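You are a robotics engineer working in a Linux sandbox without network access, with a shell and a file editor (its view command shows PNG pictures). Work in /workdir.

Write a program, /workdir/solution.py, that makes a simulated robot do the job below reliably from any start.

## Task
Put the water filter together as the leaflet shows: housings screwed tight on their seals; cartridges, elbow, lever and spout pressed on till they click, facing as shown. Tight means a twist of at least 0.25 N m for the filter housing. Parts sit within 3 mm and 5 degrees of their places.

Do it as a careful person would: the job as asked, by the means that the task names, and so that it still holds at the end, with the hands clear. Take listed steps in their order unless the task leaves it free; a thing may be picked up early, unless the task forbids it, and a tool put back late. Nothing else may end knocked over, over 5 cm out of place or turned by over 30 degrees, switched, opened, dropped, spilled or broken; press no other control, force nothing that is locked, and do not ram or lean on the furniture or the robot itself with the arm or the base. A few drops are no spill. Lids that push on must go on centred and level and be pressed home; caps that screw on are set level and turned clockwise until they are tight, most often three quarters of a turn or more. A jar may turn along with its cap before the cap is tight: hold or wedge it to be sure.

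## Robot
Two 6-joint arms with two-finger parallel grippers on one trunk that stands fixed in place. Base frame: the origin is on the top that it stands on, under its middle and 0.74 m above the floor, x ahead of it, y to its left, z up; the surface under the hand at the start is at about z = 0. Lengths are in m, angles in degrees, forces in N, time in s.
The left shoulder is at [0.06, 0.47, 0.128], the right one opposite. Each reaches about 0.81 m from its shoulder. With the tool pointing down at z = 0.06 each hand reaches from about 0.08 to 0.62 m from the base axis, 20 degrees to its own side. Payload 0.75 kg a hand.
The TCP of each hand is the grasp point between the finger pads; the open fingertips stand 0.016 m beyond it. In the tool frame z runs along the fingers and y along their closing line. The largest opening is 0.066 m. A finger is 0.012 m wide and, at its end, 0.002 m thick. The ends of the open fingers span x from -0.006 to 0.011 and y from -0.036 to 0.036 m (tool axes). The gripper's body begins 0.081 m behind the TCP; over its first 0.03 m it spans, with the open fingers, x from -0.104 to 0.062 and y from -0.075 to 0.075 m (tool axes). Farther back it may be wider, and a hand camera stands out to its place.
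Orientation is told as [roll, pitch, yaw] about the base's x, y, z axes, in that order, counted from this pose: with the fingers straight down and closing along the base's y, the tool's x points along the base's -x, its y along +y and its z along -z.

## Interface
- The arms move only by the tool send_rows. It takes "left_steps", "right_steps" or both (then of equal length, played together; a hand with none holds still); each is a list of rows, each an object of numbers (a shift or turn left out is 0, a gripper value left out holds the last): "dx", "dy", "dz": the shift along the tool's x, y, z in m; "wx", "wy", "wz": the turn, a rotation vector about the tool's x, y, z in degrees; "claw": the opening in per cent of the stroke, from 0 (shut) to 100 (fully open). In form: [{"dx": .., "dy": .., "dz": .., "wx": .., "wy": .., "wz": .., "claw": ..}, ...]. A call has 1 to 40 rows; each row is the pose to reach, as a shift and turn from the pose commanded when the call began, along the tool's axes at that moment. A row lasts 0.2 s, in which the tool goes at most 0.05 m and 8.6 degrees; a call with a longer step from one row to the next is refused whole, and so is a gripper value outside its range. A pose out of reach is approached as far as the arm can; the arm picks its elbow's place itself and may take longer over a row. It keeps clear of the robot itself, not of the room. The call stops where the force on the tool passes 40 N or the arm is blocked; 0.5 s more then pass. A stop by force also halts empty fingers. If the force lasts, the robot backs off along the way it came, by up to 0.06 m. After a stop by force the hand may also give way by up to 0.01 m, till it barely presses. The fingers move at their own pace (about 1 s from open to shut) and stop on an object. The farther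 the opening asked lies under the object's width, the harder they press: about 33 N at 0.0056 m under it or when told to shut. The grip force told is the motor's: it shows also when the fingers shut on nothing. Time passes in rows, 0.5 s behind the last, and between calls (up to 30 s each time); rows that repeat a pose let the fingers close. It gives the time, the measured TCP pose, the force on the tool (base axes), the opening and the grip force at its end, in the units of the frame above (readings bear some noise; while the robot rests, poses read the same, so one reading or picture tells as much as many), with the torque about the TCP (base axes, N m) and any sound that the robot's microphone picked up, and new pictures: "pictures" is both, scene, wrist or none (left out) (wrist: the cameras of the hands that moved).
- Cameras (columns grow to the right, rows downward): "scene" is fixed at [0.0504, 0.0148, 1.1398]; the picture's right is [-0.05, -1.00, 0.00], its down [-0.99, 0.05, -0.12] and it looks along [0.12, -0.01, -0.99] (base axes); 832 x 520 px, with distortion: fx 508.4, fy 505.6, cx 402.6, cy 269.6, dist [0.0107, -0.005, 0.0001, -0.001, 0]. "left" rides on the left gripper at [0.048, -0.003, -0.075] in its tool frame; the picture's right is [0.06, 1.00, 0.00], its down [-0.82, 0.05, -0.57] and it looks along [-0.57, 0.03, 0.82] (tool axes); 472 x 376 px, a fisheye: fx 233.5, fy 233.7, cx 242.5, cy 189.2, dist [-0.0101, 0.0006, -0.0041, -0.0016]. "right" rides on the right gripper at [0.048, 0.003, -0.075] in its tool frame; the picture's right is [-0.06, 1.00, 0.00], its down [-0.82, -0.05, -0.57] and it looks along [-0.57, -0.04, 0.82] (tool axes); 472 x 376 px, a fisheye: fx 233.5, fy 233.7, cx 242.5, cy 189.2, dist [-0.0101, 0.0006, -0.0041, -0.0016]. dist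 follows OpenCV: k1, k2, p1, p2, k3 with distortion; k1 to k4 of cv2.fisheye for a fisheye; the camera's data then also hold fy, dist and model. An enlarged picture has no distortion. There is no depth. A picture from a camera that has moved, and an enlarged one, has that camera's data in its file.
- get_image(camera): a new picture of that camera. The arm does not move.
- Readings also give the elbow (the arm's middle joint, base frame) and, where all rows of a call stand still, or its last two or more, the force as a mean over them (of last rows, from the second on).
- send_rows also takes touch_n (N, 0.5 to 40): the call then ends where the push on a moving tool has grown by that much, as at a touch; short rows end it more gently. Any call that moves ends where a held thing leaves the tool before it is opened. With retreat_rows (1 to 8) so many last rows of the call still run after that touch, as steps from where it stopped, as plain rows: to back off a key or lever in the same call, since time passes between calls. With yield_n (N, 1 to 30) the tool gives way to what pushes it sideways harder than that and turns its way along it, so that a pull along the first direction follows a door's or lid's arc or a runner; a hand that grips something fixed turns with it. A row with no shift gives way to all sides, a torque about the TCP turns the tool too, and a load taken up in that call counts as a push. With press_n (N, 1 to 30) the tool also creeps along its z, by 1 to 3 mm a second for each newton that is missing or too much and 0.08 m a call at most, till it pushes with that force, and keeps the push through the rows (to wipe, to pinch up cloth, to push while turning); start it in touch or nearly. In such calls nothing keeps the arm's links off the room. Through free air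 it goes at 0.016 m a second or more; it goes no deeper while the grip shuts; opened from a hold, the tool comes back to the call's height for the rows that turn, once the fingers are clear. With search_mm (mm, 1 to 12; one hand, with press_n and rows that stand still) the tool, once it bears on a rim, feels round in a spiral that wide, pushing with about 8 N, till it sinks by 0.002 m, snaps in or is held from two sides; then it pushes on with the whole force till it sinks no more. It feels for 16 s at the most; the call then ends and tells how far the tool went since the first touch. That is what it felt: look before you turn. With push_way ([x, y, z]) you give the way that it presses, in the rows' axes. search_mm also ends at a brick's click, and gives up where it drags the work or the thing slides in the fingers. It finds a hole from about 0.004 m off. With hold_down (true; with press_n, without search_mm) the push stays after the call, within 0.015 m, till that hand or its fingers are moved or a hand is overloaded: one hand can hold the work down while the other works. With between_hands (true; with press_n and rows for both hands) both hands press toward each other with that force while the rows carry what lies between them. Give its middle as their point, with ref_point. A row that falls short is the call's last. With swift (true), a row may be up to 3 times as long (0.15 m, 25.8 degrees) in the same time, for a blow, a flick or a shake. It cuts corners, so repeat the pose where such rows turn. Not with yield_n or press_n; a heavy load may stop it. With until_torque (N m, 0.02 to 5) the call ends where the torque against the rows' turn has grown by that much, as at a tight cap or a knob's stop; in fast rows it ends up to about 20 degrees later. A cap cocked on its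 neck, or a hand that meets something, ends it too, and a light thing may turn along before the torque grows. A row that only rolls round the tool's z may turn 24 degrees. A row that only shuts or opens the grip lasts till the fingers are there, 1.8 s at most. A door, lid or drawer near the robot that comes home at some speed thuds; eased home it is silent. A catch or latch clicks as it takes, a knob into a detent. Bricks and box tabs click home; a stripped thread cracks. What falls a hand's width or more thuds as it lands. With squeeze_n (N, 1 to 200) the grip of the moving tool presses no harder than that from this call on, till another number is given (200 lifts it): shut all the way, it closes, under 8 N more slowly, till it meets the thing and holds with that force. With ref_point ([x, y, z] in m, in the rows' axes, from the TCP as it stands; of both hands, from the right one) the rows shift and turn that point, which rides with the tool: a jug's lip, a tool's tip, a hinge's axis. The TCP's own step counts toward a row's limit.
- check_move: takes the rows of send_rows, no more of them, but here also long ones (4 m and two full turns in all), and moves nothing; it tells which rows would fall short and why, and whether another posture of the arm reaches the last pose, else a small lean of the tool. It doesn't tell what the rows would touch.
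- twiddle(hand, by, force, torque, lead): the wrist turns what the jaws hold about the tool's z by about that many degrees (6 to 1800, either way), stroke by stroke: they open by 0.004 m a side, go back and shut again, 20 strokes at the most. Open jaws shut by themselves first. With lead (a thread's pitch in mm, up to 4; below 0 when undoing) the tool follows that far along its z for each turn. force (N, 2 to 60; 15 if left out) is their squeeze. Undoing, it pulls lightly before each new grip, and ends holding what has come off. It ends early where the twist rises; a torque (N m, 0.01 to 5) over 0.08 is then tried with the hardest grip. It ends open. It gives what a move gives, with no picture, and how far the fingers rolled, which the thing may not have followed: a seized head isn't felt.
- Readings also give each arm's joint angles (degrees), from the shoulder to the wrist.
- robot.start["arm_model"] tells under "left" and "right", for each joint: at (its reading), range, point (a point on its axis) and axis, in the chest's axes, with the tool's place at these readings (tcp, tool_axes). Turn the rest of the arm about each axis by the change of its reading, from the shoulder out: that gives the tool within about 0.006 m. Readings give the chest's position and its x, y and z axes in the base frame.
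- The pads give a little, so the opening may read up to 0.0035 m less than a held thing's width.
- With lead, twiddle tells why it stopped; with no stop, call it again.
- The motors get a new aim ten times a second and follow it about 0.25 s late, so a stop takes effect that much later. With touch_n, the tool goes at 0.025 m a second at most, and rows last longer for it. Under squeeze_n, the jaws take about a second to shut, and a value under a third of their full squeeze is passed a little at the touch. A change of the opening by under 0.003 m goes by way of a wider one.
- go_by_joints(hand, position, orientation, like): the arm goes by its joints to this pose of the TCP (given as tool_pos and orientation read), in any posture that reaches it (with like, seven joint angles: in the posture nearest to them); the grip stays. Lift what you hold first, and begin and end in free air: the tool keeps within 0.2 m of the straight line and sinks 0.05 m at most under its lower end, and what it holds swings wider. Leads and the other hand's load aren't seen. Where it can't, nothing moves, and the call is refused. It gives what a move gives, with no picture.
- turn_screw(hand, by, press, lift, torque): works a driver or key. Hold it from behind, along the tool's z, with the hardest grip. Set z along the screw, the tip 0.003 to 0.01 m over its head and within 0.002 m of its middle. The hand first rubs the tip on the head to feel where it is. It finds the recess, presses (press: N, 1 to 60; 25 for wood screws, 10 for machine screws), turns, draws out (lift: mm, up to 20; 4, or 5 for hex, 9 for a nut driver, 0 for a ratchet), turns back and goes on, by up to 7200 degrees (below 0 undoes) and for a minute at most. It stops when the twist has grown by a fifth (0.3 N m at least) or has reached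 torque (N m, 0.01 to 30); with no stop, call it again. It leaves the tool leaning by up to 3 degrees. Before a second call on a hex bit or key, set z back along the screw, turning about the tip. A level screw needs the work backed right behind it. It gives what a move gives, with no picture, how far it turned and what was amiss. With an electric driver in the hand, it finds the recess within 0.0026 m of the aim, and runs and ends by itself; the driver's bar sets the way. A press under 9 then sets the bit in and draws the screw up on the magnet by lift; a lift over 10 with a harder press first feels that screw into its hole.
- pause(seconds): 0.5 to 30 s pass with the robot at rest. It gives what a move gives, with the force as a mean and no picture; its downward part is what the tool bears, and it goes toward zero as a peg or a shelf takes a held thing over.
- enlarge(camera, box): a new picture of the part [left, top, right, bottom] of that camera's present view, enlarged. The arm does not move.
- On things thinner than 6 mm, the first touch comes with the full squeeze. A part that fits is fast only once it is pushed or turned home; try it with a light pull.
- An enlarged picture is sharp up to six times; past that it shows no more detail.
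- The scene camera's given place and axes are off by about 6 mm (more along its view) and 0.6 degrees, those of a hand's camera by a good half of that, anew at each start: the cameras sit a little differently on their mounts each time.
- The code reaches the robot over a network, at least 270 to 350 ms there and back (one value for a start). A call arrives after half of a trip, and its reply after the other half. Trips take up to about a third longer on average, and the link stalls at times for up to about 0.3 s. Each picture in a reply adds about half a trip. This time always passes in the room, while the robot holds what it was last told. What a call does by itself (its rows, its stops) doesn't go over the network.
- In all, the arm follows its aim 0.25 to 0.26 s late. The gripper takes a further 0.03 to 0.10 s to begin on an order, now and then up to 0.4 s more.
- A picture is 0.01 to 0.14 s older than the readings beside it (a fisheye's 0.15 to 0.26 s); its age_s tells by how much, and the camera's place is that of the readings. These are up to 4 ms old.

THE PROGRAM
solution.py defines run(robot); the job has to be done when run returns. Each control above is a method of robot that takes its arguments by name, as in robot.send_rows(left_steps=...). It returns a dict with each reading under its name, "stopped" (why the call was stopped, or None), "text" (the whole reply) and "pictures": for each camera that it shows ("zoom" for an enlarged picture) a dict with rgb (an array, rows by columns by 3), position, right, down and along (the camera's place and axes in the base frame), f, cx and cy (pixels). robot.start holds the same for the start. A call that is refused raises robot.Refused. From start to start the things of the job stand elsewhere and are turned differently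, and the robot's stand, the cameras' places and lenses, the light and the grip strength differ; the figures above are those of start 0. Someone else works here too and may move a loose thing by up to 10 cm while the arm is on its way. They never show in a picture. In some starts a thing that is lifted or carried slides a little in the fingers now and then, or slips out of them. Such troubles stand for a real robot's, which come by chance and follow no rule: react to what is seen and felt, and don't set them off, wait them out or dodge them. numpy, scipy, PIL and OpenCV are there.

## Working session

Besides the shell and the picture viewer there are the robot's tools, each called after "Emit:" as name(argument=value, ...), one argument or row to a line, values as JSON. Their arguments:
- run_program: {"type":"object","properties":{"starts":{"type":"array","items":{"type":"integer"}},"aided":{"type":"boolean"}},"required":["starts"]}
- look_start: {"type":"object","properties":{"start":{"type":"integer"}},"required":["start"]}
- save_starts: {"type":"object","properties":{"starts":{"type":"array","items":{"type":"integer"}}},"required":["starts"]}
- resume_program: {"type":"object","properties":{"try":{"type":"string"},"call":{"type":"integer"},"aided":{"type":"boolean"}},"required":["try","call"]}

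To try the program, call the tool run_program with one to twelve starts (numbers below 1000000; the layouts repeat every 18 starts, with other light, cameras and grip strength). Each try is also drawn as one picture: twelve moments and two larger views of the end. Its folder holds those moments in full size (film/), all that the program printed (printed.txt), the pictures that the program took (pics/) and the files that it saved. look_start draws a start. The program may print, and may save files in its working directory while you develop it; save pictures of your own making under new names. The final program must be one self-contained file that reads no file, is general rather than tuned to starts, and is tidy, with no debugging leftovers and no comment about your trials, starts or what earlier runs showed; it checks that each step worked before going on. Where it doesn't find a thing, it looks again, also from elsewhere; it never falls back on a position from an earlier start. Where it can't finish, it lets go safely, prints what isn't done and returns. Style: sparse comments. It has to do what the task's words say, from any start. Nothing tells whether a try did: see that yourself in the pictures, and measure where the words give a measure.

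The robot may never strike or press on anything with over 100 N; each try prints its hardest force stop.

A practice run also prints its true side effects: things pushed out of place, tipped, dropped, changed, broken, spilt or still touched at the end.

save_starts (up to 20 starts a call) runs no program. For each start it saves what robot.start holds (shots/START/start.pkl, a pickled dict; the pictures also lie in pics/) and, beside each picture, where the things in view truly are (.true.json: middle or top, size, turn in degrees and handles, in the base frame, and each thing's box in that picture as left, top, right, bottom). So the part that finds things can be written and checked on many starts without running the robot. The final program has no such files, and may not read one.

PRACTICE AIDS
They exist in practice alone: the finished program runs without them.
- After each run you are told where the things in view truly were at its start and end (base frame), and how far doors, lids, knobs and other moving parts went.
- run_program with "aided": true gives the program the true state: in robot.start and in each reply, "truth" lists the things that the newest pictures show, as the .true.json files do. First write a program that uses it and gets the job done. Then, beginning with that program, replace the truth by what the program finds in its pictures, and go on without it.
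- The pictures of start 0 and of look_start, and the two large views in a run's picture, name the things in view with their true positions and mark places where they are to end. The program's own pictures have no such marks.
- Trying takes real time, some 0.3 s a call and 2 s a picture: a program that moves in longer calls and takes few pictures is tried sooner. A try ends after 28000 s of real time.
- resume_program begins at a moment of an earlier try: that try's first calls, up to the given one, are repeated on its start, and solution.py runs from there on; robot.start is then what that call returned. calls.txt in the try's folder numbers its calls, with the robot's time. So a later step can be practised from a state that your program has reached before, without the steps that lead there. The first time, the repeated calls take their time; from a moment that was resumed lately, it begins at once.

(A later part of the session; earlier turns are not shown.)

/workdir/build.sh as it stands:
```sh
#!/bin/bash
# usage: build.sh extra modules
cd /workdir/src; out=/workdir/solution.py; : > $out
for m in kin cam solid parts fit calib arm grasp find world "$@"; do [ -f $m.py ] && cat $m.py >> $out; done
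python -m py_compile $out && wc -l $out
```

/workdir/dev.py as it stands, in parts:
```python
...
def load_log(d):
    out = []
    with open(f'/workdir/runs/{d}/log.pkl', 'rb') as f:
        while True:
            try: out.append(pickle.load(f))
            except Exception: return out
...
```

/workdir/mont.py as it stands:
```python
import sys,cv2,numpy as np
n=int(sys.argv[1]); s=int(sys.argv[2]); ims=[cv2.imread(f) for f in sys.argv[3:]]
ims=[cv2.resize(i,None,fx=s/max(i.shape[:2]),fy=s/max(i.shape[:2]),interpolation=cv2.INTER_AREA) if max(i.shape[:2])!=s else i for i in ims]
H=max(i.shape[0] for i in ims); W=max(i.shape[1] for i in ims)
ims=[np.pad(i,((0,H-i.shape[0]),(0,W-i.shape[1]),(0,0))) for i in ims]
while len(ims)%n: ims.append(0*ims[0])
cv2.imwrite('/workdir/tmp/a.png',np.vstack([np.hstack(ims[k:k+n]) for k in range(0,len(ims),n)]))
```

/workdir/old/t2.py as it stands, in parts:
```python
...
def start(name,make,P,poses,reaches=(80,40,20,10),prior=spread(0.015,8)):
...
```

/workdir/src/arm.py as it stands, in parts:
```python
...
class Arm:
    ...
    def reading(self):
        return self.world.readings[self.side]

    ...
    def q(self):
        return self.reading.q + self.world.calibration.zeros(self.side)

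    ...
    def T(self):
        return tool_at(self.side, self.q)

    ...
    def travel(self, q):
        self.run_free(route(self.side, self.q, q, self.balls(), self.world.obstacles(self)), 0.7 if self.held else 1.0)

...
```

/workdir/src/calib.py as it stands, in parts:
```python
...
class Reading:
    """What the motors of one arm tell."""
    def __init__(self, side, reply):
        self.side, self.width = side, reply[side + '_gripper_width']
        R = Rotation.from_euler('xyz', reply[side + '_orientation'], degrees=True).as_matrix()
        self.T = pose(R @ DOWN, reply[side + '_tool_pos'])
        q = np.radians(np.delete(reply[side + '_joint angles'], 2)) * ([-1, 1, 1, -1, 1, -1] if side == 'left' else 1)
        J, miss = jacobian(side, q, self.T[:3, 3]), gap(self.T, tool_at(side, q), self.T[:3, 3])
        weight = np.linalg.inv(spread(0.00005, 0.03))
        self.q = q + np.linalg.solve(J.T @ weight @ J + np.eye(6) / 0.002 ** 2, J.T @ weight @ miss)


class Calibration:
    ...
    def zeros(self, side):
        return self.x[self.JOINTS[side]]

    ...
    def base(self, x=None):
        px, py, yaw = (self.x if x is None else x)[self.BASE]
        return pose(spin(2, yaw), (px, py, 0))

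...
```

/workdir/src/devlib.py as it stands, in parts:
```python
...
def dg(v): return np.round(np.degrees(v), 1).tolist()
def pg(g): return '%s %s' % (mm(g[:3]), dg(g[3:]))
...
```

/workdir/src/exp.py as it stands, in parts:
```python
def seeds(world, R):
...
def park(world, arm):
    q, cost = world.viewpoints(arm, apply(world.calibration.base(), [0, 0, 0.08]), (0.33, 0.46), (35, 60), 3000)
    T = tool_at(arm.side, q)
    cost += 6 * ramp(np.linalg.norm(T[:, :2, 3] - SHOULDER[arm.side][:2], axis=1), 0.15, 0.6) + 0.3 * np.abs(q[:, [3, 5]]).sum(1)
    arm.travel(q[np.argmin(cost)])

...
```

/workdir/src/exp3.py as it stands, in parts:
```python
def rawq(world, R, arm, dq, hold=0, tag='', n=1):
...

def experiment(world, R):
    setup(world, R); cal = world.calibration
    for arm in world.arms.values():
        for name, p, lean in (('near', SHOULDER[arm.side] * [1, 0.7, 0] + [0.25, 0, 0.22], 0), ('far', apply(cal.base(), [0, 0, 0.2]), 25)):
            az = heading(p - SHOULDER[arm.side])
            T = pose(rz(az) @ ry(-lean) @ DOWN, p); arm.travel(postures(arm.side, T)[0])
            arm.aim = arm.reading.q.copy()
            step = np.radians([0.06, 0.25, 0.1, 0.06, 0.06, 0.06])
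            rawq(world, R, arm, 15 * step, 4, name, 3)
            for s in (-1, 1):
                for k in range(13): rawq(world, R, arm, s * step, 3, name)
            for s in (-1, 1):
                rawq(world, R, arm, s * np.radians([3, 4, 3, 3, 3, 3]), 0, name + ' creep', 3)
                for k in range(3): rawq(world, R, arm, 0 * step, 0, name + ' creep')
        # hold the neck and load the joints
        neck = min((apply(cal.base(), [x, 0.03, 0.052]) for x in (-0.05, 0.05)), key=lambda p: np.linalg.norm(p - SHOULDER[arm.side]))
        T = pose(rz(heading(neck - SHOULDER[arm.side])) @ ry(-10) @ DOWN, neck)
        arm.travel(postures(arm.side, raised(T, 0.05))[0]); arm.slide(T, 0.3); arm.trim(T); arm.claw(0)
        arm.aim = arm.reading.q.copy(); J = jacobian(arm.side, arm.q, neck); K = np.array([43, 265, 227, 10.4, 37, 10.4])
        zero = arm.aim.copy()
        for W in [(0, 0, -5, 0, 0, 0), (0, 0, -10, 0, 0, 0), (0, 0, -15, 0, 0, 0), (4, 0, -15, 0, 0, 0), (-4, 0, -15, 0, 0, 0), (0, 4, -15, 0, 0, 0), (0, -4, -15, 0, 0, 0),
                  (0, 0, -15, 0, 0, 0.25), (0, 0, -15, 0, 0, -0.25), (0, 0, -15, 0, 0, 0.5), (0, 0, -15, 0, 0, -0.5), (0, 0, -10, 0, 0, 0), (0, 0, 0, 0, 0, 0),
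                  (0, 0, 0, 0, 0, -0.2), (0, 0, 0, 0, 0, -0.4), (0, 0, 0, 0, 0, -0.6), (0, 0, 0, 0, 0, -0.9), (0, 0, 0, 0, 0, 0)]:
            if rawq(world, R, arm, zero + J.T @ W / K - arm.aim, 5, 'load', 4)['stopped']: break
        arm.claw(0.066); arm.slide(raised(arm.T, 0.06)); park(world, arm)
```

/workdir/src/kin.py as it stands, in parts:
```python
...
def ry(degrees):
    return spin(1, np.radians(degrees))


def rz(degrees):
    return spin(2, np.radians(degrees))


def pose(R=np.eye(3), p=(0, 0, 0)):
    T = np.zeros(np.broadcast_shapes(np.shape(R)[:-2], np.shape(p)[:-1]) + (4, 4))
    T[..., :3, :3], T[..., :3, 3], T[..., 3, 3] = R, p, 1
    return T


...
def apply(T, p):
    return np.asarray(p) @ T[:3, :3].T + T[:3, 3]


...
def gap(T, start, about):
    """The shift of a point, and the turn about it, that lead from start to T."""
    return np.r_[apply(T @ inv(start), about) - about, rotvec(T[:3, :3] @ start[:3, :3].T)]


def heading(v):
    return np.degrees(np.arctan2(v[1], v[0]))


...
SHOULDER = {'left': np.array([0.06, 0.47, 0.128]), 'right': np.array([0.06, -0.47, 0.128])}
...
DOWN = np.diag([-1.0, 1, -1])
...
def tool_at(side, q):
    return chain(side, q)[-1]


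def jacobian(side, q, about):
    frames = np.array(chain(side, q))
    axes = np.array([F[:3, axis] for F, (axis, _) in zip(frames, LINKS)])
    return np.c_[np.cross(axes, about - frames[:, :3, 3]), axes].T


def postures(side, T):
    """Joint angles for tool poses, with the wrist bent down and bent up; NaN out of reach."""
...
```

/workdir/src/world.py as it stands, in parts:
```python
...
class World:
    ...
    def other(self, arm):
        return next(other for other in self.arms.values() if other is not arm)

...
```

```bash
cd /workdir && cat > t9.py <<'E'
from dev import *
for run in sys.argv[1:]:
    N=[l for l in load_log(run) if l['call']=='note']
    for side in ('left','right'):
        for tag in ('near','far'):
            n=[l for l in N if l['side']==side and l['tag']==tag]
            lag=np.degrees([l['aim']-l['q'] for l in n]); q=np.degrees([l['q'] for l in n])
            tau=np.array([jacobian(side,l['q'],tool_at(side,l['q'])[:3,3]).T@l['W'] for l in n])
            print(run,side,tag,'q',np.round(q[0]),'band',np.round((lag[-3:].mean(0)+lag[0])/2-lag[11:14].mean(0),2),'tau',np.round(tau[-3:].mean(0),2),np.round(tau[11:14].mean(0),2))
            if run==sys.argv[1] and side=='left':
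                if tag=='far':
                    for k in range(len(n)): print('   ',np.round(lag[k]-lag[0],2),np.round(q[k]-q[0],2))
                c=[l for l in N if l['side']==side and l['tag']==tag+' creep']
                for l in c: print('  creep',round(l['t'],1),np.round(np.degrees(l['aim']-l['q'])-lag[0],2))
E
python t9.py 010_start5 010_start12 010_start17
```

```text
010_start5 left near q [-28. -10. 108.  -1.  86.   1.] band [0.11 1.48 0.56 0.27 0.62 0.05] tau [-0.11 -1.08 -1.04 -0.19 -0.22 -0.02] [ 0.07  1.31  0.8   0.08 -0.12  0.04]
  creep 100.1 [-0.22 -1.61 -0.67 -0.36 -0.68 -0.34]
  creep 101.2 [-0.21 -1.59 -0.57 -0.28 -0.6  -0.35]
  creep 102.2 [-0.21 -1.56 -0.53 -0.28 -0.58 -0.34]
  creep 103.3 [-0.14 -1.54 -0.47 -0.28 -0.64 -0.28]
  creep 104.7 [-0.05 -0.19  0.31  0.11 -0.02  0.04]
  creep 105.8 [-0.11 -0.18  0.23  0.11 -0.04 -0.03]
  creep 106.8 [-0.14 -0.18  0.18  0.1  -0.1  -0.05]
  creep 107.8 [-0.13 -0.21  0.17  0.1  -0.16 -0.04]
010_start5 left far q [-66.   3. 101.  -1.  55.   0.] band [ 0.1   1.87  0.33  0.49  0.36 -0.15] tau [-0.34 -1.5  -1.16 -0.14 -0.18 -0.02] [ 0.19  1.6  -0.03  0.14 -0.53  0.05]
    [0. 0. 0. 0. 0. 0.] [0. 0. 0. 0. 0. 0.]
    [-0.04 -0.31 -0.03 -0.17 -0.35  0.02] [-0.02  0.06 -0.07  0.11  0.29 -0.08]
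    [-0.1  -0.58 -0.11 -0.12 -0.53 -0.1 ] [-0.02  0.08 -0.09 -0.    0.41 -0.02]
    [-0.16 -0.81 -0.22 -0.18 -0.5  -0.16] [-0.02  0.06 -0.08 -0.    0.32 -0.02]
    [-0.16 -1.08 -0.26 -0.27 -0.39 -0.14] [-0.08  0.08 -0.14  0.03  0.15 -0.1 ]
    [-0.14 -1.32 -0.11 -0.37 -0.5  -0.11] [-0.16  0.07 -0.39  0.07  0.2  -0.19]
    [-0.05 -1.54 -0.19 -0.2  -0.51  0.02] [-0.31  0.04 -0.41 -0.16  0.15 -0.38]
    [-0.12 -1.78 -0.13 -0.36 -0.64 -0.08] [-0.3   0.03 -0.57 -0.06  0.22 -0.34]
    [-0.17 -1.99 -0.03 -0.24 -0.64 -0.14] [-0.31 -0.01 -0.77 -0.24  0.16 -0.34]
    [-0.21 -1.91 -0.13 -0.33 -0.34 -0.08] [-0.33 -0.34 -0.77 -0.21 -0.2  -0.46]
    [-0.2  -2.13 -0.17 -0.39 -0.48 -0.16] [-0.4  -0.37 -0.83 -0.21 -0.12 -0.44]
    [-0.22 -1.98 -0.2  -0.37 -0.51 -0.23] [-0.44 -0.77 -0.9  -0.29 -0.15 -0.43]
    [-0.09 -1.91 -0.19 -0.54 -0.39  0.02] [-0.63 -1.09 -1.01 -0.18 -0.33 -0.74]
    [-0.13 -2.07 -0.29 -0.52 -0.45 -0.06] [-0.65 -1.18 -1.01 -0.26 -0.33 -0.72]
    [-0.04 -1.79 -0.13 -0.27 -0.26  0.  ] [-0.68 -1.21 -1.07 -0.45 -0.46 -0.72]
    [-0.   -1.51 -0.03 -0.23 -0.23  0.14] [-0.66 -1.24 -1.07 -0.43 -0.43 -0.8 ]
    [-0.12 -1.26  0.07 -0.44 -0.19 -0.08] [-0.48 -1.24 -1.07 -0.16 -0.41 -0.52]
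    [-0.05 -0.97  0.09 -0.3  -0.08  0.03] [-0.49 -1.28 -0.99 -0.24 -0.46 -0.57]
    [-0.03 -0.71  0.14 -0.23 -0.29  0.06] [-0.45 -1.29 -0.94 -0.25 -0.19 -0.54]
    [-0.12 -0.48  0.23 -0.11 -0.3  -0.05] [-0.3  -1.27 -0.93 -0.31 -0.12 -0.37]
    [-0.08 -0.38  0.2  -0.04 -0.26 -0.  ] [-0.28 -1.12 -0.8  -0.32 -0.1  -0.36]
    [-0.14 -0.41  0.23  0.02 -0.26 -0.15] [-0.16 -0.84 -0.73 -0.32 -0.04 -0.15]
    [-0.11 -0.32  0.26 -0.21 -0.38 -0.32] [-0.13 -0.68 -0.66 -0.03  0.14  0.08]
    [-0.02 -0.25  0.31 -0.12 -0.29 -0.34] [-0.16 -0.5  -0.61 -0.06  0.11  0.16]
    [-0.03 -0.23  0.23 -0.03 -0.22 -0.36] [-0.09 -0.27 -0.43 -0.09  0.1   0.24]
    [-0.13 -0.15  0.23  0.02 -0.19 -0.54] [ 0.07 -0.1  -0.33 -0.08  0.13  0.48]
    [-0.1  -0.32  0.14  0.1  -0.12 -0.53] [ 0.1   0.32 -0.14 -0.1   0.12  0.53]
  creep 157.7 [-0.37 -1.97 -0.59 -0.21 -0.7  -0.69]
  creep 158.7 [-0.34 -1.92 -0.5  -0.18 -0.62 -0.6 ]
  creep 159.8 [-0.33 -1.92 -0.43 -0.19 -0.59 -0.59]
  creep 160.8 [-0.36 -1.88 -0.42 -0.09 -0.54 -0.68]
  creep 162.3 [ 0.18 -0.37  0.64 -0.31 -0.36  0.35]
  creep 163.3 [ 0.09 -0.41  0.53 -0.29 -0.4   0.25]
  creep 164.4 [ 0.08 -0.44  0.54 -0.29 -0.47  0.24]
  creep 165.5 [ 0.07 -0.42  0.37 -0.28 -0.35  0.23]
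010_start5 right near q [ 29. -11. 107.   3.  88.   1.] band [ 0.11  1.8   0.46  0.21  0.4  -0.07] tau [-0.28 -0.76 -0.18 -0.15  0.15 -0.01] [ 0.23  1.37  0.39  0.14 -0.45  0.02]
010_start5 right far q [71. 27. 67.  4. 66.  1.] band [0.15 2.38 0.38 0.2  0.12 0.11] tau [-0.39 -0.6   1.1  -0.11  1.09  0.01] [-0.01  1.37 -1.14 -0.   -1.43  0.02]
010_start12 left near q [-27. -12. 108.  -1.  90.   1.] band [0.27 1.62 0.72 0.27 0.05 0.35] tau [-0.1  -1.12 -1.27 -0.1  -0.15 -0.04] [ 0.13  1.32 -0.01  0.17 -0.91  0.03]
010_start12 left far q [-65.  32.  60.  -2.  71.   2.] band [ 0.33  2.39  0.38  0.2  -0.02  0.23] tau [-0.17 -0.22  1.41 -0.07  1.35 -0.02] [ 0.15  1.67 -0.89  0.12 -1.58  0.04]
010_start12 right near q [ 30. -10. 106.   2.  88.  -2.] band [0.05 1.72 0.37 0.15 0.28 0.27] tau [-0.09 -0.85 -0.51 -0.09  0.1  -0.01] [ 0.01  1.45  0.81 -0.   -0.5   0.03]
010_start12 right far q [62.  8. 95.  2. 57. -2.] band [ 0.15  2.25 -0.07 -0.03  0.63  0.26] tau [-0.36 -1.5  -0.84 -0.08 -0.08 -0.02] [ 0.42  1.87  0.16  0.1  -0.52 -0.01]
010_start17 left near q [-30. -10. 107.   3.  87.   1.] band [0.36 1.47 0.58 0.25 0.4  0.4 ] tau [-0.07 -0.88 -0.77 -0.09  0.14 -0.02] [ 0.11  1.46  0.88  0.15 -0.2   0.02]
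010_start17 left far q [-75.  17.  83.   2.  59.   1.] band [ 0.31  1.97  0.79 -0.02  0.1   0.2 ] tau [-0.11 -1.26 -0.55 -0.04 -0.05 -0.02] [ 0.19  2.53  0.96  0.12 -0.26  0.04]
010_start17 right near q [ 29. -10. 108.   4.  88.   1.] band [0.29 1.84 0.43 0.07 0.64 0.34] tau [ 0.16 -1.02 -1.09  0.13 -0.17 -0.02] [-0.08  1.71  1.21  0.   -0.29  0.04]
010_start17 right far q [73.  8. 93.  5. 59. -0.] band [ 0.16  2.11  0.49 -0.04  0.36  0.27] tau [-0.09 -1.53 -0.9  -0.05 -0.16 -0.02] [-0.14  2.25  0.7  -0.11 -0.3   0.01]
```

```bash
cd /workdir && cat > t9.py <<'E'
from dev import *
L=load_log(sys.argv[1]); side=sys.argv[2]; tag=sys.argv[3]
first=None
for a,l in zip(L,L[1:]):
    if l['call']=='note' and l['side']==side and l['tag'].startswith(tag):
        r=Reading(side,a); C=tool_at(side,l['aim'])
        if first is None: first=r.T; C0=C; j0=np.array(a[side+'_joint angles']); print(a[side+'_tool_pos'],a[side+'_orientation'],a[side+'_joint angles'])
        g=gap(r.T,first,first[:3,3]); c=gap(C,C0,C0[:3,3])
        print('cmd',pg(c).replace(',',''),'got',pg(g).replace(',',''),'joints',np.round(np.delete(a[side+'_joint angles']-j0,2),1))
E
python t9.py 010_start5 left far
```

```text
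[0.2383, 0.0679, 0.1645] [-0.7, -20.8, -65.6] [65.8, 3.6, 0.0, 100.4, 0.7, 55.3, -0.3]
cmd [0.0 0.0 0.0] [0.0 0.0 0.0] got [0.0 0.0 0.0] [0.0 0.0 0.0] joints [0. 0. 0. 0. 0. 0.]
cmd [-0.4 -0.7 2.6] [-0.4 -0.1 0.0] got [-0.1 0.6 -0.4] [0.3 0.0 0.0] joints [0.  0.  0.  0.  0.2 0. ]
cmd [-0.7 -1.5 5.2] [-0.8 -0.2 0.0] got [-0.5 0.7 -0.5] [0.4 0.2 -0.0] joints [0.  0.  0.  0.1 0.4 0. ]
cmd [-1.1 -2.2 7.8] [-1.2 -0.3 0.0] got [-0.4 0.5 -0.3] [0.3 0.1 -0.0] joints [0.  0.  0.  0.1 0.3 0. ]
cmd [-1.5 -2.8 10.4] [-1.6 -0.4 0.0] got [-0.4 -0.4 0.1] [0.1 0.0 -0.0] joints [ 0.1  0.  -0.1  0.   0.1  0.1]
cmd [-1.8 -3.5 13.1] [-2.0 -0.5 0.1] got [-0.5 -1.5 1.7] [-0.1 -0.0 -0.0] joints [ 0.2  0.  -0.3  0.   0.1  0.2]
cmd [-2.2 -4.2 15.7] [-2.4 -0.6 0.1] got [-2.1 -2.4 2.1] [-0.3 0.2 0.1] joints [ 0.3  0.  -0.4  0.3  0.1  0.3]
cmd [-2.6 -4.8 18.3] [-2.8 -0.7 0.1] got [-1.5 -2.7 3.1] [-0.4 0.0 0.0] joints [ 0.3  0.  -0.5  0.1  0.1  0.4]
cmd [-3.0 -5.5 21.0] [-3.2 -0.8 0.1] got [-1.6 -3.9 4.8] [-0.7 0.1 0.1] joints [ 0.4 -0.1 -0.7  0.2  0.1  0.4]
cmd [-3.5 -6.1 23.6] [-3.7 -0.9 0.1] got [-1.3 -4.8 7.8] [-1.3 -0.2 0.2] joints [ 0.4 -0.4 -0.7  0.3 -0.2  0.4]
cmd [-3.9 -6.7 26.3] [-4.1 -1.0 0.1] got [-1.8 -5.0 8.3] [-1.3 -0.2 0.1] joints [ 0.4 -0.4 -0.8  0.3 -0.2  0.5]
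cmd [-4.3 -7.2 29.0] [-4.5 -1.0 0.1] got [-2.3 -5.3 11.9] [-1.8 -0.3 0.0] joints [ 0.5 -0.8 -0.8  0.3 -0.2  0.5]
cmd [-4.7 -7.8 31.6] [-4.9 -1.1 0.1] got [-3.0 -6.4 15.3] [-2.4 -0.6 0.1] joints [ 0.6 -1.2 -0.9  0.3 -0.3  0.7]
cmd [-5.2 -8.4 34.3] [-5.3 -1.2 0.1] got [-3.4 -6.5 16.0] [-2.5 -0.5 0.1] joints [ 0.7 -1.2 -1.   0.3 -0.3  0.8]
cmd [-4.7 -7.8 31.6] [-4.9 -1.1 0.1] got [-3.9 -7.4 16.8] [-2.8 -0.5 0.1] joints [ 0.7 -1.3 -1.   0.5 -0.5  0.7]
cmd [-4.3 -7.2 29.0] [-4.5 -1.0 0.1] got [-3.7 -7.2 17.0] [-2.8 -0.5 0.2] joints [ 0.6 -1.3 -1.   0.5 -0.5  0.7]
cmd [-3.9 -6.7 26.3] [-4.1 -1.0 0.1] got [-1.7 -6.3 17.0] [-2.6 -0.8 0.0] joints [ 0.5 -1.3 -1.   0.2 -0.5  0.5]
cmd [-3.5 -6.1 23.6] [-3.7 -0.9 0.1] got [-2.1 -6.2 16.8] [-2.6 -0.7 0.1] joints [ 0.5 -1.3 -0.9  0.3 -0.5  0.5]
cmd [-3.0 -5.5 21.0] [-3.2 -0.8 0.1] got [-2.3 -5.1 16.2] [-2.4 -0.6 0.1] joints [ 0.5 -1.3 -0.9  0.3 -0.2  0.5]
cmd [-2.6 -4.8 18.3] [-2.8 -0.7 0.1] got [-1.5 -4.5 15.9] [-2.3 -0.5 0.1] joints [ 0.3 -1.3 -0.9  0.3 -0.2  0.4]
cmd [-2.2 -4.2 15.7] [-2.4 -0.6 0.1] got [-1.6 -4.0 13.9] [-2.0 -0.4 0.1] joints [ 0.3 -1.2 -0.7  0.3 -0.1  0.4]
cmd [-1.8 -3.5 13.1] [-2.0 -0.5 0.1] got [-0.8 -3.4 11.2] [-1.6 -0.3 0.1] joints [ 0.2 -0.9 -0.7  0.4 -0.1  0.2]
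cmd [-1.5 -2.8 10.4] [-1.6 -0.4 0.0] got [-0.2 -2.3 9.3] [-1.1 -0.5 -0.2] joints [ 0.2 -0.7 -0.6  0.1  0.1 -0.1]
cmd [-1.1 -2.2 7.8] [-1.2 -0.3 0.0] got [-0.5 -2.4 7.6] [-0.9 -0.4 -0.3] joints [ 0.1 -0.5 -0.6  0.1  0.1 -0.1]
cmd [-0.7 -1.5 5.2] [-0.8 -0.2 0.0] got [-0.3 -1.7 4.7] [-0.5 -0.2 -0.3] joints [ 0.1 -0.3 -0.4  0.1  0.1 -0.2]
cmd [-0.4 -0.7 2.6] [-0.4 -0.1 0.0] got [0.7 -0.8 2.7] [-0.2 -0.2 -0.4] joints [-0.1 -0.1 -0.3  0.1  0.1 -0.4]
cmd [0.0 0.0 0.0] [0.0 0.0 0.0] got [0.6 -0.2 -1.7] [0.3 0.0 -0.4] joints [-0.1  0.3 -0.1  0.1  0.1 -0.6]
cmd [-22.0 -28.8 55.5] [-10.7 -0.1 0.5] got [-20.0 -25.2 35.2] [-7.6 0.8 0.1] joints [ 2.6 -2.1 -2.4  2.9 -2.3  2.3]
cmd [-22.0 -28.8 55.5] [-10.7 -0.1 0.5] got [-20.1 -25.8 36.4] [-7.8 0.8 0.2] joints [ 2.6 -2.1 -2.4  2.9 -2.5  2.4]
cmd [-22.0 -28.8 55.5] [-10.7 -0.1 0.5] got [-20.0 -26.2 36.9] [-7.9 0.7 0.2] joints [ 2.6 -2.2 -2.5  2.9 -2.5  2.4]
cmd [-22.0 -28.8 55.5] [-10.7 -0.1 0.5] got [-20.0 -26.3 37.4] [-8.0 0.8 0.1] joints [ 2.7 -2.2 -2.5  2.9 -2.5  2.4]
cmd [0.0 0.0 0.0] [0.0 0.0 0.0] got [0.3 -2.0 0.8] [0.2 -0.1 0.1] joints [ 0.2  0.3 -0.6 -0.2  0.3  0.3]
cmd [0.0 0.0 0.0] [0.0 0.0 0.0] got [0.7 -1.2 -0.3] [0.4 -0.0 0.1] joints [ 0.1  0.3 -0.4 -0.3  0.3  0.3]
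cmd [0.0 0.0 0.0] [0.0 0.0 0.0] got [0.7 -1.0 -0.6] [0.4 -0.0 0.1] joints [ 0.1  0.4 -0.4 -0.3  0.3  0.3]
cmd [0.0 0.0 0.0] [0.0 0.0 0.0] got [0.6 -0.6 -1.3] [0.4 -0.0 0.1] joints [ 0.1  0.4 -0.4 -0.3  0.3  0.3]
```

```bash
cd /workdir && cat > t10.py <<'E'
from dev import *
A=[];B=[]
for run in sys.argv[1:]:
    N=[l for l in load_log(run) if l['call']=='note']
    for side in ('left','right'):
        n=[l for l in N if l['side']==side and l['tag']=='load']
        lag=np.array([l['aim']-l['q'] for l in n])
        tau=np.array([jacobian(side,l['q'],tool_at(side,l['q'])[:3,3]).T@l['W'] for l in n])
        print(run,side,'K',np.round([-np.polyfit(lag[:,j],tau[:,j],1)[0] for j in range(6)],1),'corr',np.round([np.corrcoef(lag[:,j],tau[:,j])[0,1] for j in range(6)],2))
        if run==sys.argv[1] and side=='left' or run==sys.argv[3] and side=='right':
            T0=tool_at(side,n[0]['q']); print(dg(n[0]['q']))
            for l,g in zip(n,lag): print('   ',np.round(l['W'][:3],0),np.round(l['W'][3:],2),'lag',np.round(np.degrees(g),1),pg(gap(tool_at(side,l['q']),T0,T0[:3,3])).replace(',',''))
E
python t10.py 010_start5 010_start12 010_start17
```

```text
010_start5 left K [169.7 206.8 332.   55.2 113.2  17.8] corr [-0.98 -0.94 -0.96 -0.99 -0.91 -0.98]
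[-59.7, 12.2, 109.8, -1.4, 46.5, -0.5]
    [-6.  3.  5.] [-0.06 -0.66  0.15] lag [-0.   0.4  0.4  0.1  0.3 -0.1] [0.0 0.0 0.0] [0.0 0.0 0.0]
    [-3.  1.  8.] [-0.64 -0.06 -0.04] lag [-0.   0.8  0.8  0.1  0.4 -0.1] [-0.0 0.0 -0.0] [0.1 0.1 -0.0]
    [-1. -1. 12.] [-0.47 -0.3   0.02] lag [-0.   1.3  1.2  0.2  0.7 -0.1] [-0.1 -0.1 -0.1] [0.1 0.1 -0.0]
    [-14.  -8.  20.] [-0.02  0.81  0.14] lag [ 1.9  1.2  1.   2.9 -0.1 -0. ] [0.0 0.3 -0.1] [0.2 0.0 0.0]
    [14.  0. 12.] [ 0.06 -1.11 -0.05] lag [-1.9  1.3  1.4 -2.8  1.3 -0.2] [-0.2 -0.4 -0.1] [0.1 -0.0 -0.2]
    [ -3. -13.  12.] [-0.83  0.1  -0.02] lag [ 1.1  1.3  1.5  1.6  1.6 -0.2] [-0.2 0.1 -0.2] [0.3 -0.0 -0.3]
    [ 5.  3. 19.] [ 0.75 -0.2  -0.08] lag [-1.1  1.1  0.9 -1.7 -0.5 -0.2] [-0.1 -0.1 -0.2] [0.3 -0.0 -0.3]
    [ 1. -4. 14.] [-0.41 -0.08 -0.64] lag [ 0.2  1.2  1.2 -0.3  0.6 -2. ] [-0.0 0.0 -0.3] [0.1 0.2 -0.3]
    [ 2. -8. 17.] [0.23 0.09 0.35] lag [-0.1  1.2  1.2  0.2  0.7  1. ] [-0.3 0.2 -0.8] [0.5 -0.4 -0.8]
    [-0. -4. 12.] [-0.12 -0.6  -0.92] lag [ 0.4  1.2  1.1 -0.8  0.6 -3.6] [-0.2 0.6 -1.1] [0.1 0.4 -0.3]
    [ 1. -5. 14.] [-0.39  0.24  0.44] lag [-0.4  1.1  1.2  0.7  0.3  1.3] [-0.7 1.0 -1.6] [1.0 -0.5 -2.0]
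    [-1. -4. 13.] [ 0.36 -0.25 -0.44] lag [ 0.1  0.6  0.8 -0.4  0.2 -1.8] [-0.6 1.0 -1.7] [0.8 -0.4 -2.1]
    [-6.  5.  2.] [ 0.22 -0.67 -0.34] lag [ 0.1 -0.2  0.1 -0.4 -0.4 -1.7] [-0.5 1.1 -1.6] [0.8 -0.4 -2.1]
    [-1.  1.  6.] [ 0.13  0.77 -0.19] lag [-0.1 -0.2  0.1  0.2 -0.4 -0.7] [-0.5 1.1 -1.6] [0.8 -0.4 -2.1]
    [-2.  5.  6.] [-0.31  0.86  0.1 ] lag [-0.4 -0.2  0.   0.6 -0.3  0.5] [-0.5 1.1 -1.7] [0.9 -0.5 -2.1]
    [-1.  6.  4.] [-0.49  0.82  0.39] lag [-0.5 -0.3  0.1  0.8 -0.3  1.7] [-0.6 1.0 -1.7] [1.0 -0.8 -2.4]
    [-4.  4.  4.] [-0.4   0.67  0.74] lag [-0.7 -0.3  0.1  1.1 -0.4  2.6] [-0.5 0.6 -1.5] [1.3 -1.3 -3.5]
    [-4.  4.  3.] [ 0.23 -0.36 -0.71] lag [ 0.3 -0.3  0.1 -0.8 -0.3 -2.6] [-0.3 0.6 -1.5] [1.0 -0.9 -3.2]
010_start5 right K [162.6 247.9 454.   62.1 167.2  16.1] corr [-0.99 -0.95 -0.9  -0.99 -0.9  -0.98]
010_start12 left K [172.1 182.5 343.2  59.8 175.4  16.3] corr [-0.99 -0.88 -0.85 -0.99 -0.85 -0.99]
010_start12 right K [166.5 232.2 433.4  60.4 147.   17.8] corr [-0.99 -0.97 -0.96 -0.99 -0.98 -0.98]
010_start17 left K [164.4 158.3 296.2  55.7 129.   16.2] corr [-0.99 -0.9  -0.91 -0.98 -0.89 -0.96]
010_start17 right K [158.2 173.7 344.5  60.  182.2  16.8] corr [-0.99 -0.91 -0.92 -0.99 -0.97 -0.97]
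[64.4, 18.9, 98.8, 4.1, 52.2, -1.3]
    [ 4. 10. -0.] [-0.35 -0.16 -0.03] lag [ 0.   0.6  0.2 -0.   0.6  0. ] [0.0 0.0 0.0] [0.0 0.0 0.0]
    [ 5. 17. -1.] [-0.43 -0.23 -0.07] lag [ 0.   1.1  0.5 -0.   1.   0. ] [0.0 0.0 0.0] [0.1 -0.0 0.0]
    [ 7. 22.  5.] [-0.41 -0.14 -0.02] lag [ 0.   1.6  0.8 -0.1  1.3  0. ] [0.0 0.0 -0.1] [0.1 -0.0 -0.0]
    [-8. 19.  4.] [ 0.69  0.74 -0.01] lag [-2.2  1.6  0.6 -3.   0.9 -0.1] [0.3 -0.1 -0.3] [0.1 -0.2 -0.1]
    [18.  8.  5.] [-0.02 -0.95  0.15] lag [2.3 1.9 0.7 2.6 1.5 0. ] [-1.8 -1.5 0.2] [-0.0 0.5 -0.2]
    [ 3. -6.  3.] [ 0.33 -0.09  0.04] lag [ 1.1  1.8  0.3  0.8 -0.2  0.1] [-2.0 -1.6 0.1] [-0.1 0.6 -0.2]
    [ 3. 25.  5.] [ 0.49  0.06 -0.02] lag [-1.   1.9  0.9 -1.7  2.   0.1] [-1.9 -2.0 -0.3] [-0.3 0.4 -0.1]
    [2. 7. 4.] [ 0.46  0.43 -0.21] lag [ 0.2  1.9  0.4 -0.6  0.8 -1.4] [-2.4 -2.9 -0.3] [-0.5 0.2 0.2]
    [ 5. 15.  9.] [-0.4  -0.19  0.51] lag [-0.3  1.9  0.4  0.2  0.9  1.4] [-2.4 -3.0 -0.5] [-0.3 0.5 -0.1]
    [0. 4. 2.] [ 0.73  0.31 -0.32] lag [ 0.3  1.9  0.3 -0.8  0.7 -1.7] [-2.9 -3.8 -0.8] [-0.8 -0.3 1.6]
    [ 1. 10.  8.] [-0.49 -0.37  0.83] lag [-0.4  1.9  0.2  0.3  0.6  2.8] [-3.0 -4.6 -1.4] [-0.5 1.1 -0.6]
    [2. 6. 2.] [ 0.03  0.71 -0.03] lag [ 0.1  1.4 -0.2 -0.7  0.4 -0.2] [-3.1 -4.7 -1.4] [-0.5 1.0 -0.6]
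    [-2. -2.  0.] [ 0.09  0.64 -0.1 ] lag [ 0.1  0.5 -1.  -0.5 -0.2 -0.3] [-3.0 -4.7 -1.3] [-0.6 0.9 -0.6]
    [-4. -7. -3.] [0.49 0.33 0.23] lag [-0.2  0.5 -1.   0.  -0.2  0.8] [-3.0 -4.8 -1.3] [-0.6 0.9 -0.6]
    [-4. -2. -0.] [-0.26 -0.18  0.45] lag [-0.4  0.5 -1.   0.5 -0.2  1.9] [-3.0 -4.8 -1.3] [-0.6 0.9 -0.6]
    [-5. -7. -3.] [ 0.19 -0.3   0.75] lag [-0.5  0.5 -0.9  0.6 -0.2  2.8] [-2.9 -4.5 -1.1] [-0.4 1.2 -1.1]
    [-7. -7. -2.] [ 0.13 -0.57  0.82] lag [-0.6  0.4 -0.8  0.5 -0.3  3.1] [-2.7 -4.0 -0.6] [-0.1 2.2 -3.2]
    [-6. -6. -0.] [-0.07  0.27 -0.58] lag [ 0.2  0.4 -0.8 -0.9 -0.2 -1.8] [-2.7 -3.8 -0.5] [-0.3 1.4 -2.4]
```

```bash
cd /workdir && cat > t10.py <<'E'
from dev import *
A=[];B=[]
for run in sys.argv[1:]:
    N=[l for l in load_log(run) if l['call']=='note']
    for side in ('left','right'):
        n=[l for l in N if l['side']==side and l['tag']=='load']
        lag=np.array([l['aim']-l['q'] for l in n])
        tau=np.array([jacobian(side,l['q'],tool_at(side,l['q'])[:3,3]).T@l['W'] for l in n])
        A.append(lag-lag.mean(0)); B.append(tau-tau.mean(0))
A=np.vstack(A);B=np.vstack(B)
K=-np.linalg.lstsq(A,B,rcond=None)[0].T; print(np.round(K)); r=B+A@K.T; print(r.std(0)); print(np.round(np.corrcoef(r.T),2))
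E
python t10.py 010_start5 010_start12 010_start17
python - <<'E'
s=open('/workdir/src/exp3.py').read()
s=s[:s.index('def experiment')]+'''def experiment(world, R):
    R.seen = R.start['truth']; seeds(world, R); cal = world.calibration
    for arm in list(world.arms.values())[:1]:
        park(world, world.other(arm))
        p = apply(cal.base(), [0, 0, 0.2]); az = heading(p - SHOULDER[arm.side])
        T = pose(rz(az) @ ry(-20) @ DOWN, p); arm.travel(postures(arm.side, T)[0])
        arm.aim = arm.reading.q.copy(); z = np.zeros(6)
        for k in range(6): rawq(world, R, arm, z, 5, 'a zero')
        for j in (4, 3, 0):
            for k in range(6): rawq(world, R, arm, np.radians(np.eye(6)[j] * (-1) ** k), 4, 'b%d' % j, 2)
        for k in range(8): rawq(world, R, arm, np.radians(np.eye(6)[5] * 0.01), 2, 'c tiny')
        for k in range(6): rawq(world, R, arm, np.radians(np.eye(6)[5] * 2), 2, 'c roll')
'''
open('/workdir/src/exp3.py','w').write(s)
E
./build.sh devlib exp exp3
```

```text
[[142.   4.  -6.  20.  -3.  -6.]
 [ -7. 191.  24.  -4.  -5.   2.]
 [-18.  75. 182.   1. 104.   0.]
 [ 22.  -7.   8.  43.  -3.   6.]
 [ -5. -14. 103.  -1.  88.  -1.]
 [ -9.   1.   2.  10.  -0.  13.]]
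[0.3463 1.0809 1.5328 0.1466 0.6055 0.0474]
[[ 1.    0.01 -0.03  0.01 -0.01 -0.19]
 [ 0.01  1.    0.92  0.12  0.79 -0.03]
 [-0.03  0.92  1.    0.09  0.92  0.01]
 [ 0.01  0.12  0.09  1.   -0.02 -0.1 ]
 [-0.01  0.79  0.92 -0.02  1.    0.03]
 [-0.19 -0.03  0.01 -0.1   0.03  1.  ]]
1125 /workdir/solution.py
```

Emit:
run_program(
  starts=[5],
  aided=true,
)

```text
start 5: the program ran to its end; ended at 77 s after 40 calls; force stops 0; side effects: none; picture: runs/011_start5/film.png
truly, at the start (base frame, m): water filter foot middle [0.24, 0.062, 0.03], turned -91.0 degrees; filter seal middle [0.22, 0.38, 0.015], turned 90.0 degrees; filter seal middle [0.22, 0.27, 0.015], turned 90.0 degrees; inlet elbow middle [0.377, 0.036, 0.008], turned 48.0 degrees; flow lever middle [0.231, -0.117, 0.012], turned 146.0 degrees; sediment cartridge middle [0.365, 0.384, 0.054], turned -39.0 degrees; carbon cartridge middle [0.366, 0.523, 0.05], turned 116.0 degrees; filter housing middle [0.394, -0.055, 0.072], turned -130.0 degrees; filter housing middle [0.359, -0.409, 0.076], turned 138.0 degrees; filter spout middle [0.333, -0.308, 0.088], turned -90.0 degrees; filter leaflet middle [0.575, 0.01, 0.133], turned -90.0 degrees; grey cartridge tray middle [0.295, 0.325, 0.01], turned -90.0 degrees; grey housing tray middle [0.268, -0.308, 0.01], turned -90.0 degrees
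truly, at the end (base frame, m): water filter foot middle [0.24, 0.062, 0.03], turned -91.0 degrees; filter seal middle [0.22, 0.38, 0.015], turned 90.0 degrees; filter seal middle [0.22, 0.27, 0.015], turned 90.0 degrees; inlet elbow middle [0.377, 0.036, 0.008], turned 48.0 degrees; flow lever middle [0.231, -0.117, 0.012], turned 146.0 degrees; sediment cartridge middle [0.365, 0.384, 0.054], turned -39.0 degrees; carbon cartridge middle [0.366, 0.523, 0.05], turned 116.0 degrees; filter housing middle [0.394, -0.055, 0.072], turned -130.0 degrees; filter housing middle [0.359, -0.409, 0.076], turned 138.0 degrees; filter spout middle [0.333, -0.308, 0.088], turned -90.0 degrees; grey cartridge tray middle [0.295, 0.325, 0.01], turned -90.0 degrees; grey housing tray middle [0.268, -0.308, 0.01], turned -90.0 degrees; filter leaflet middle [0.575, 0.01, 0.133], turned -90.0 degrees
cpu 0.639177773 calls 41
```

```bash
cd /workdir && cat > t9.py <<'E'
from dev import *
L=load_log(sys.argv[1]); q0=None
for l in L:
    if l['call']=='note':
        if q0 is None: q0=l['q']; a0=l['aim']
        tau=jacobian(l['side'],l['q'],tool_at(l['side'],l['q'])[:3,3]).T@l['W']
        print(l['tag'],np.round(np.degrees(l['aim']-a0),1),np.round(np.degrees(l['q']-q0),2),np.round(tau,1))
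E
python t9.py 011_start5
```

```text
a zero [0. 0. 0. 0. 0. 0.] [0. 0. 0. 0. 0. 0.] [ 0.2 -1.2 -0.4  0.2  0.4  0. ]
a zero [0. 0. 0. 0. 0. 0.] [-0.02  0.07 -0.03  0.    0.05 -0.02] [ 0.3 -1.1  0.1  0.1  0.7 -0. ]
a zero [0. 0. 0. 0. 0. 0.] [-0.02  0.07  0.    0.    0.01 -0.02] [-0.2 -0.6  0.2 -0.1  0.5 -0. ]
a zero [0. 0. 0. 0. 0. 0.] [ 0.02  0.08  0.05 -0.1  -0.04  0.06] [ 0.1 -0.4  0.2  0.1  0.5  0. ]
a zero [0. 0. 0. 0. 0. 0.] [-0.02  0.15  0.04 -0.09 -0.    0.02] [ 0.1 -0.6  0.3  0.1  0.6  0. ]
a zero [0. 0. 0. 0. 0. 0.] [-0.03  0.15  0.08 -0.09 -0.04  0.01] [ 0.3 -0.4  0.5  0.2  0.6 -0. ]
b4 [0. 0. 0. 0. 1. 0.] [-0.02  0.14  0.24 -0.09  0.31  0.02] [ 0.1 -0.7 -1.2  0.  -0.7 -0. ]
b4 [0. 0. 0. 0. 0. 0.] [-0.06  0.21  0.19 -0.07 -0.23 -0.03] [-0.  -0.9 -1.4  0.1 -0.3  0. ]
b4 [0. 0. 0. 0. 1. 0.] [-0.08  0.21  0.25 -0.07  0.41  0.25] [-0.3  0.1  0.4 -0.1  0.   0. ]
b4 [0. 0. 0. 0. 0. 0.] [-0.05  0.2   0.33 -0.08 -0.05  0.27] [ 0.3 -0.6 -0.6  0.1  0.1  0. ]
b4 [0. 0. 0. 0. 1. 0.] [-0.09  0.27  0.29 -0.07  0.62  0.24] [ 0.   0.5  1.1  0.   0.3 -0. ]
b4 [0. 0. 0. 0. 0. 0.] [-0.07  0.25  0.4  -0.08 -0.16  0.26] [-0.4 -0.6  0.8 -0.1  1.   0. ]
b3 [0. 0. 0. 1. 0. 0.] [-0.07  0.25  0.36  0.81 -0.31  0.14] [ 0.2 -0.1  0.6 -0.1  0.7 -0. ]
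b3 [ 0.  0.  0. -0.  0.  0.] [-0.05  0.29  0.34  0.04 -0.34  0.22] [-0.2 -0.7 -0.4 -0.   0.2  0. ]
b3 [0. 0. 0. 1. 0. 0.] [-0.07  0.29  0.34  0.9  -0.35  0.19] [ 0.1 -0.1  0.6 -0.1  0.4 -0. ]
b3 [ 0.  0.  0. -0.  0.  0.] [-0.08  0.3   0.39  0.33 -0.59  0.16] [ 0.2 -1.1 -1.4  0.2 -0.2  0. ]
b3 [0. 0. 0. 1. 0. 0.] [-0.09  0.27  0.46  1.02 -0.63  0.11] [ 0.2  0.4  1.1 -0.   0.4 -0. ]
b3 [ 0.  0.  0. -0.  0.  0.] [-0.11  0.31  0.35  0.35 -0.38  0.11] [ 0.3 -0.2  0.6  0.2  0.4  0. ]
b0 [ 1.  0.  0. -0.  0.  0.] [ 0.84  0.33  0.38 -0.02 -0.42  0.42] [-0.1 -0.6  0.1  0.   0.5  0. ]
b0 [ 0.  0.  0. -0.  0.  0.] [ 0.09  0.34  0.37 -0.17 -0.42  0.27] [-0.3 -0.2 -0.  -0.   0.2  0. ]
b0 [ 1.  0.  0. -0.  0.  0.] [ 0.7   0.31  0.41  0.01 -0.43  0.28] [-0.5  0.1  1.1 -0.3  0.7 -0. ]
b0 [ 0.  0.  0. -0.  0.  0.] [ 0.09  0.35  0.41 -0.06 -0.47  0.2 ] [ 0.4 -1.  -1.4  0.2 -0.4  0. ]
b0 [ 1.  0.  0. -0.  0.  0.] [ 0.78  0.3   0.52 -0.01 -0.51  0.36] [ 0.  -0.1  0.1 -0.1  0.1 -0. ]
b0 [ 0.  0.  0. -0.  0.  0.] [ 0.05  0.39  0.41 -0.02 -0.5   0.06] [ 0.5 -0.4 -0.3  0.3 -0.   0. ]
c tiny [ 0.  0.  0. -0.  0.  0.] [ 0.04  0.38  0.43 -0.02 -0.52  0.05] [ 0.3 -0.   0.   0.2  0.   0.1]
c tiny [ 0.  0.  0. -0.  0.  0.] [ 0.03  0.4   0.41 -0.01 -0.52  0.04] [ 0.1 -0.4 -0.   0.1  0.1  0. ]
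c tiny [ 0.  0.  0. -0.  0.  0.] [ 0.02  0.39  0.42 -0.01 -0.52  0.03] [0.  0.2 0.3 0.  0.1 0. ]
c tiny [ 0.  0.  0. -0.  0.  0.] [ 0.02  0.38  0.43 -0.04 -0.52  0.13] [ 0.4 -0.2 -0.1  0.2 -0.   0.1]
c tiny [ 0.  0.  0. -0.  0.  0.] [ 0.01  0.4   0.4  -0.03 -0.51  0.12] [-0.1 -0.1  0.4  0.   0.3  0. ]
c tiny [ 0.   0.   0.  -0.   0.   0.1] [-0.    0.45  0.35 -0.03 -0.42  0.11] [0.4 0.2 0.4 0.2 0.2 0. ]
c tiny [ 0.   0.   0.  -0.   0.   0.1] [-0.01  0.44  0.36 -0.03 -0.42  0.09] [-0.1 -0.4 -0.5  0.  -0.2  0.1]
c tiny [ 0.   0.   0.  -0.   0.   0.1] [-0.01  0.44  0.36 -0.03 -0.42  0.09] [ 0.2  0.5  0.2  0.1 -0.1 -0. ]
c roll [ 0.   0.   0.  -0.   0.   2.1] [-0.02  0.35  0.47 -0.04 -0.32  1.9 ] [ 0.3  1.2  3.1 -0.   1.4 -0.1]
c roll [ 0.   0.   0.  -0.   0.   4.1] [-0.08  0.35  0.45  0.08 -0.45  3.58] [ 0.3 -0.6 -0.7  0.  -0.1 -0.1]
c roll [ 0.   0.   0.  -0.   0.   6.1] [-0.07  0.36  0.45  0.04 -0.43  6.06] [ 0.3 -0.7 -1.4  0.  -0.4 -0.1]
c roll [ 0.   0.   0.  -0.   0.   8.1] [-0.07  0.38  0.46  0.07 -0.44  8.04] [ 0.3 -0.9 -1.5  0.  -0.4 -0.1]
c roll [ 0.   0.   0.  -0.   0.  10.1] [-0.12  0.42  0.4  -0.12 -0.43 10.36] [-0.5  0.5  1.3 -0.2  0.5 -0. ]
c roll [ 0.   0.   0.  -0.   0.  12.1] [-0.11  0.42  0.44  0.15 -0.5  11.58] [ 0.5 -1.1 -1.7  0.1 -0.5 -0.1]
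```

```bash
cd /workdir && python - <<'E'
s=open('/workdir/src/exp3.py').read()
s=s[:s.index("        for k in range(6): rawq(world, R, arm, z")]+'''        for n, d in ((1, 2), (4, 2), (10, 2), (20, 2), (30, 1), (10, 20)):
            for k in range(14): rawq(world, R, arm, np.radians(np.eye(6)[5] * d * (-1) ** k), 0, 'roll %d/%d' % (d, n), n)
        for n, d in ((1, 1), (4, 1), (12, 1), (30, 1)):
            for k in range(14): rawq(world, R, arm, np.radians(np.eye(6)[0] * d * (-1) ** k), 0, 'waist %d/%d' % (d, n), n)
'''
open('/workdir/src/exp3.py','w').write(s)
E
./build.sh devlib exp exp3
```

```text
1124 /workdir/solution.py
```

Emit:
run_program(
  starts=[5],
  aided=true,
)

```text
start 5: the program ran to its end; ended at 470 s after 142 calls; force stops 0; side effects: none; picture: runs/012_start5/film.png
truly, at the start (base frame, m): water filter foot middle [0.24, 0.062, 0.03], turned -91.0 degrees; filter seal middle [0.22, 0.38, 0.015], turned 90.0 degrees; filter seal middle [0.22, 0.27, 0.015], turned 90.0 degrees; inlet elbow middle [0.377, 0.036, 0.008], turned 48.0 degrees; flow lever middle [0.231, -0.117, 0.012], turned 146.0 degrees; sediment cartridge middle [0.365, 0.384, 0.054], turned -39.0 degrees; carbon cartridge middle [0.366, 0.523, 0.05], turned 116.0 degrees; filter housing middle [0.394, -0.055, 0.072], turned -130.0 degrees; filter housing middle [0.359, -0.409, 0.076], turned 138.0 degrees; filter spout middle [0.333, -0.308, 0.088], turned -90.0 degrees; filter leaflet middle [0.575, 0.01, 0.133], turned -90.0 degrees; grey cartridge tray middle [0.295, 0.325, 0.01], turned -90.0 degrees; grey housing tray middle [0.268, -0.308, 0.01], turned -90.0 degrees
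truly, at the end (base frame, m): water filter foot middle [0.24, 0.062, 0.03], turned -91.0 degrees; filter seal middle [0.22, 0.38, 0.015], turned 90.0 degrees; filter seal middle [0.22, 0.27, 0.015], turned 90.0 degrees; inlet elbow middle [0.377, 0.036, 0.008], turned 48.0 degrees; flow lever middle [0.231, -0.117, 0.012], turned 146.0 degrees; sediment cartridge middle [0.365, 0.384, 0.054], turned -39.0 degrees; carbon cartridge middle [0.366, 0.523, 0.05], turned 116.0 degrees; filter housing middle [0.394, -0.055, 0.072], turned -130.0 degrees; filter housing middle [0.359, -0.409, 0.076], turned 138.0 degrees; filter spout middle [0.333, -0.308, 0.088], turned -90.0 degrees; grey cartridge tray middle [0.295, 0.325, 0.01], turned -90.0 degrees; grey housing tray middle [0.268, -0.308, 0.01], turned -90.0 degrees; filter leaflet middle [0.575, 0.01, 0.133], turned -90.0 degrees
cpu 1.654270683 calls 143
```

```bash
cd /workdir && cat > t9.py <<'E'
from dev import *
L=[l for l in load_log(sys.argv[1]) if l['call']=='note']
for tag in dict.fromkeys(l['tag'] for l in L):
    n=[l for l in L if l['tag']==tag]
    tau=np.array([jacobian(l['side'],l['q'],tool_at(l['side'],l['q'])[:3,3]).T@l['W'] for l in n]); lag=np.degrees([l['aim']-l['q'] for l in n])
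    sd=lambda a: np.sqrt((a[::2].var(0,ddof=1)+a[1::2].var(0,ddof=1))/2)
    print(tag,'tau sd',np.round(sd(tau),2),'lag sd',np.round(sd(lag),2),'band',np.round(lag[::2].mean(0)-lag[1::2].mean(0),2))
E
python t9.py 012_start5
```

```text
roll 2/1 tau sd [0.29 0.65 1.25 0.11 0.47 0.03] lag sd [0.05 0.06 0.06 0.11 0.06 0.21] band [0.   0.01 0.01 0.07 0.02 0.46]
roll 2/4 tau sd [0.31 0.66 1.45 0.13 0.6  0.03] lag sd [0.02 0.06 0.05 0.06 0.13 0.17] band [-0.    0.02 -0.01 -0.01  0.07  0.54]
roll 2/10 tau sd [0.27 0.4  0.67 0.1  0.23 0.04] lag sd [0.03 0.04 0.03 0.1  0.03 0.2 ] band [-0.    0.01 -0.   -0.04 -0.01  0.64]
roll 2/20 tau sd [0.29 0.55 1.25 0.11 0.56 0.02] lag sd [0.03 0.03 0.08 0.08 0.16 0.16] band [ 0.02  0.01 -0.01 -0.13  0.03  0.86]
roll 1/30 tau sd [0.25 0.63 1.38 0.1  0.58 0.04] lag sd [0.04 0.02 0.07 0.1  0.1  0.15] band [ 0.03 -0.02  0.01 -0.12  0.01  0.5 ]
roll 20/10 tau sd [0.33 0.27 0.75 0.11 0.36 0.04] lag sd [0.02 0.02 0.04 0.08 0.06 0.14] band [ 0.01 -0.    0.01 -0.02 -0.03  0.62]
waist 1/1 tau sd [0.18 0.31 0.63 0.1  0.32 0.04] lag sd [0.1  0.02 0.04 0.11 0.07 0.16] band [ 0.21  0.01 -0.03  0.16  0.06 -0.34]
waist 1/4 tau sd [0.25 0.6  1.41 0.1  0.56 0.03] lag sd [0.1  0.02 0.07 0.12 0.1  0.14] band [ 0.27  0.    0.01  0.01 -0.08 -0.15]
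waist 1/12 tau sd [0.16 0.59 1.3  0.11 0.49 0.03] lag sd [0.08 0.04 0.09 0.13 0.08 0.15] band [ 0.19 -0.01  0.05  0.12 -0.1  -0.19]
waist 1/30 tau sd [0.28 0.37 0.79 0.08 0.37 0.04] lag sd [0.08 0.03 0.1  0.11 0.15 0.19] band [ 0.19 -0.    0.07  0.01 -0.12 -0.11]
```

```bash
cd /workdir && ls runs/008_start17/o* | tr '\n' ' ' | sed 's/runs\/008_start17\///g'; python mont.py 3 520 runs/008_start14/o0139_refit.png runs/008_start14/o0108_own.png runs/008_start14/o0108_far.png $(ls runs/008_start17/o*_own.png | tail -3)
```

```text
o0024_refit.png o0041_far.png o0041_own.png o0056_refit.png o0071_far.png o0071_own.png o0090_refit.png o0095_refit.png o0112_far.png o0112_own.png o0140_refit.png o0157_far.png o0157_own.png o0184_refit.png o0198_far.png o0198_own.png o0229_refit.png o0246_far.png o0246_own.png o0277_refit.png o0292_far.png o0292_own.png 
```

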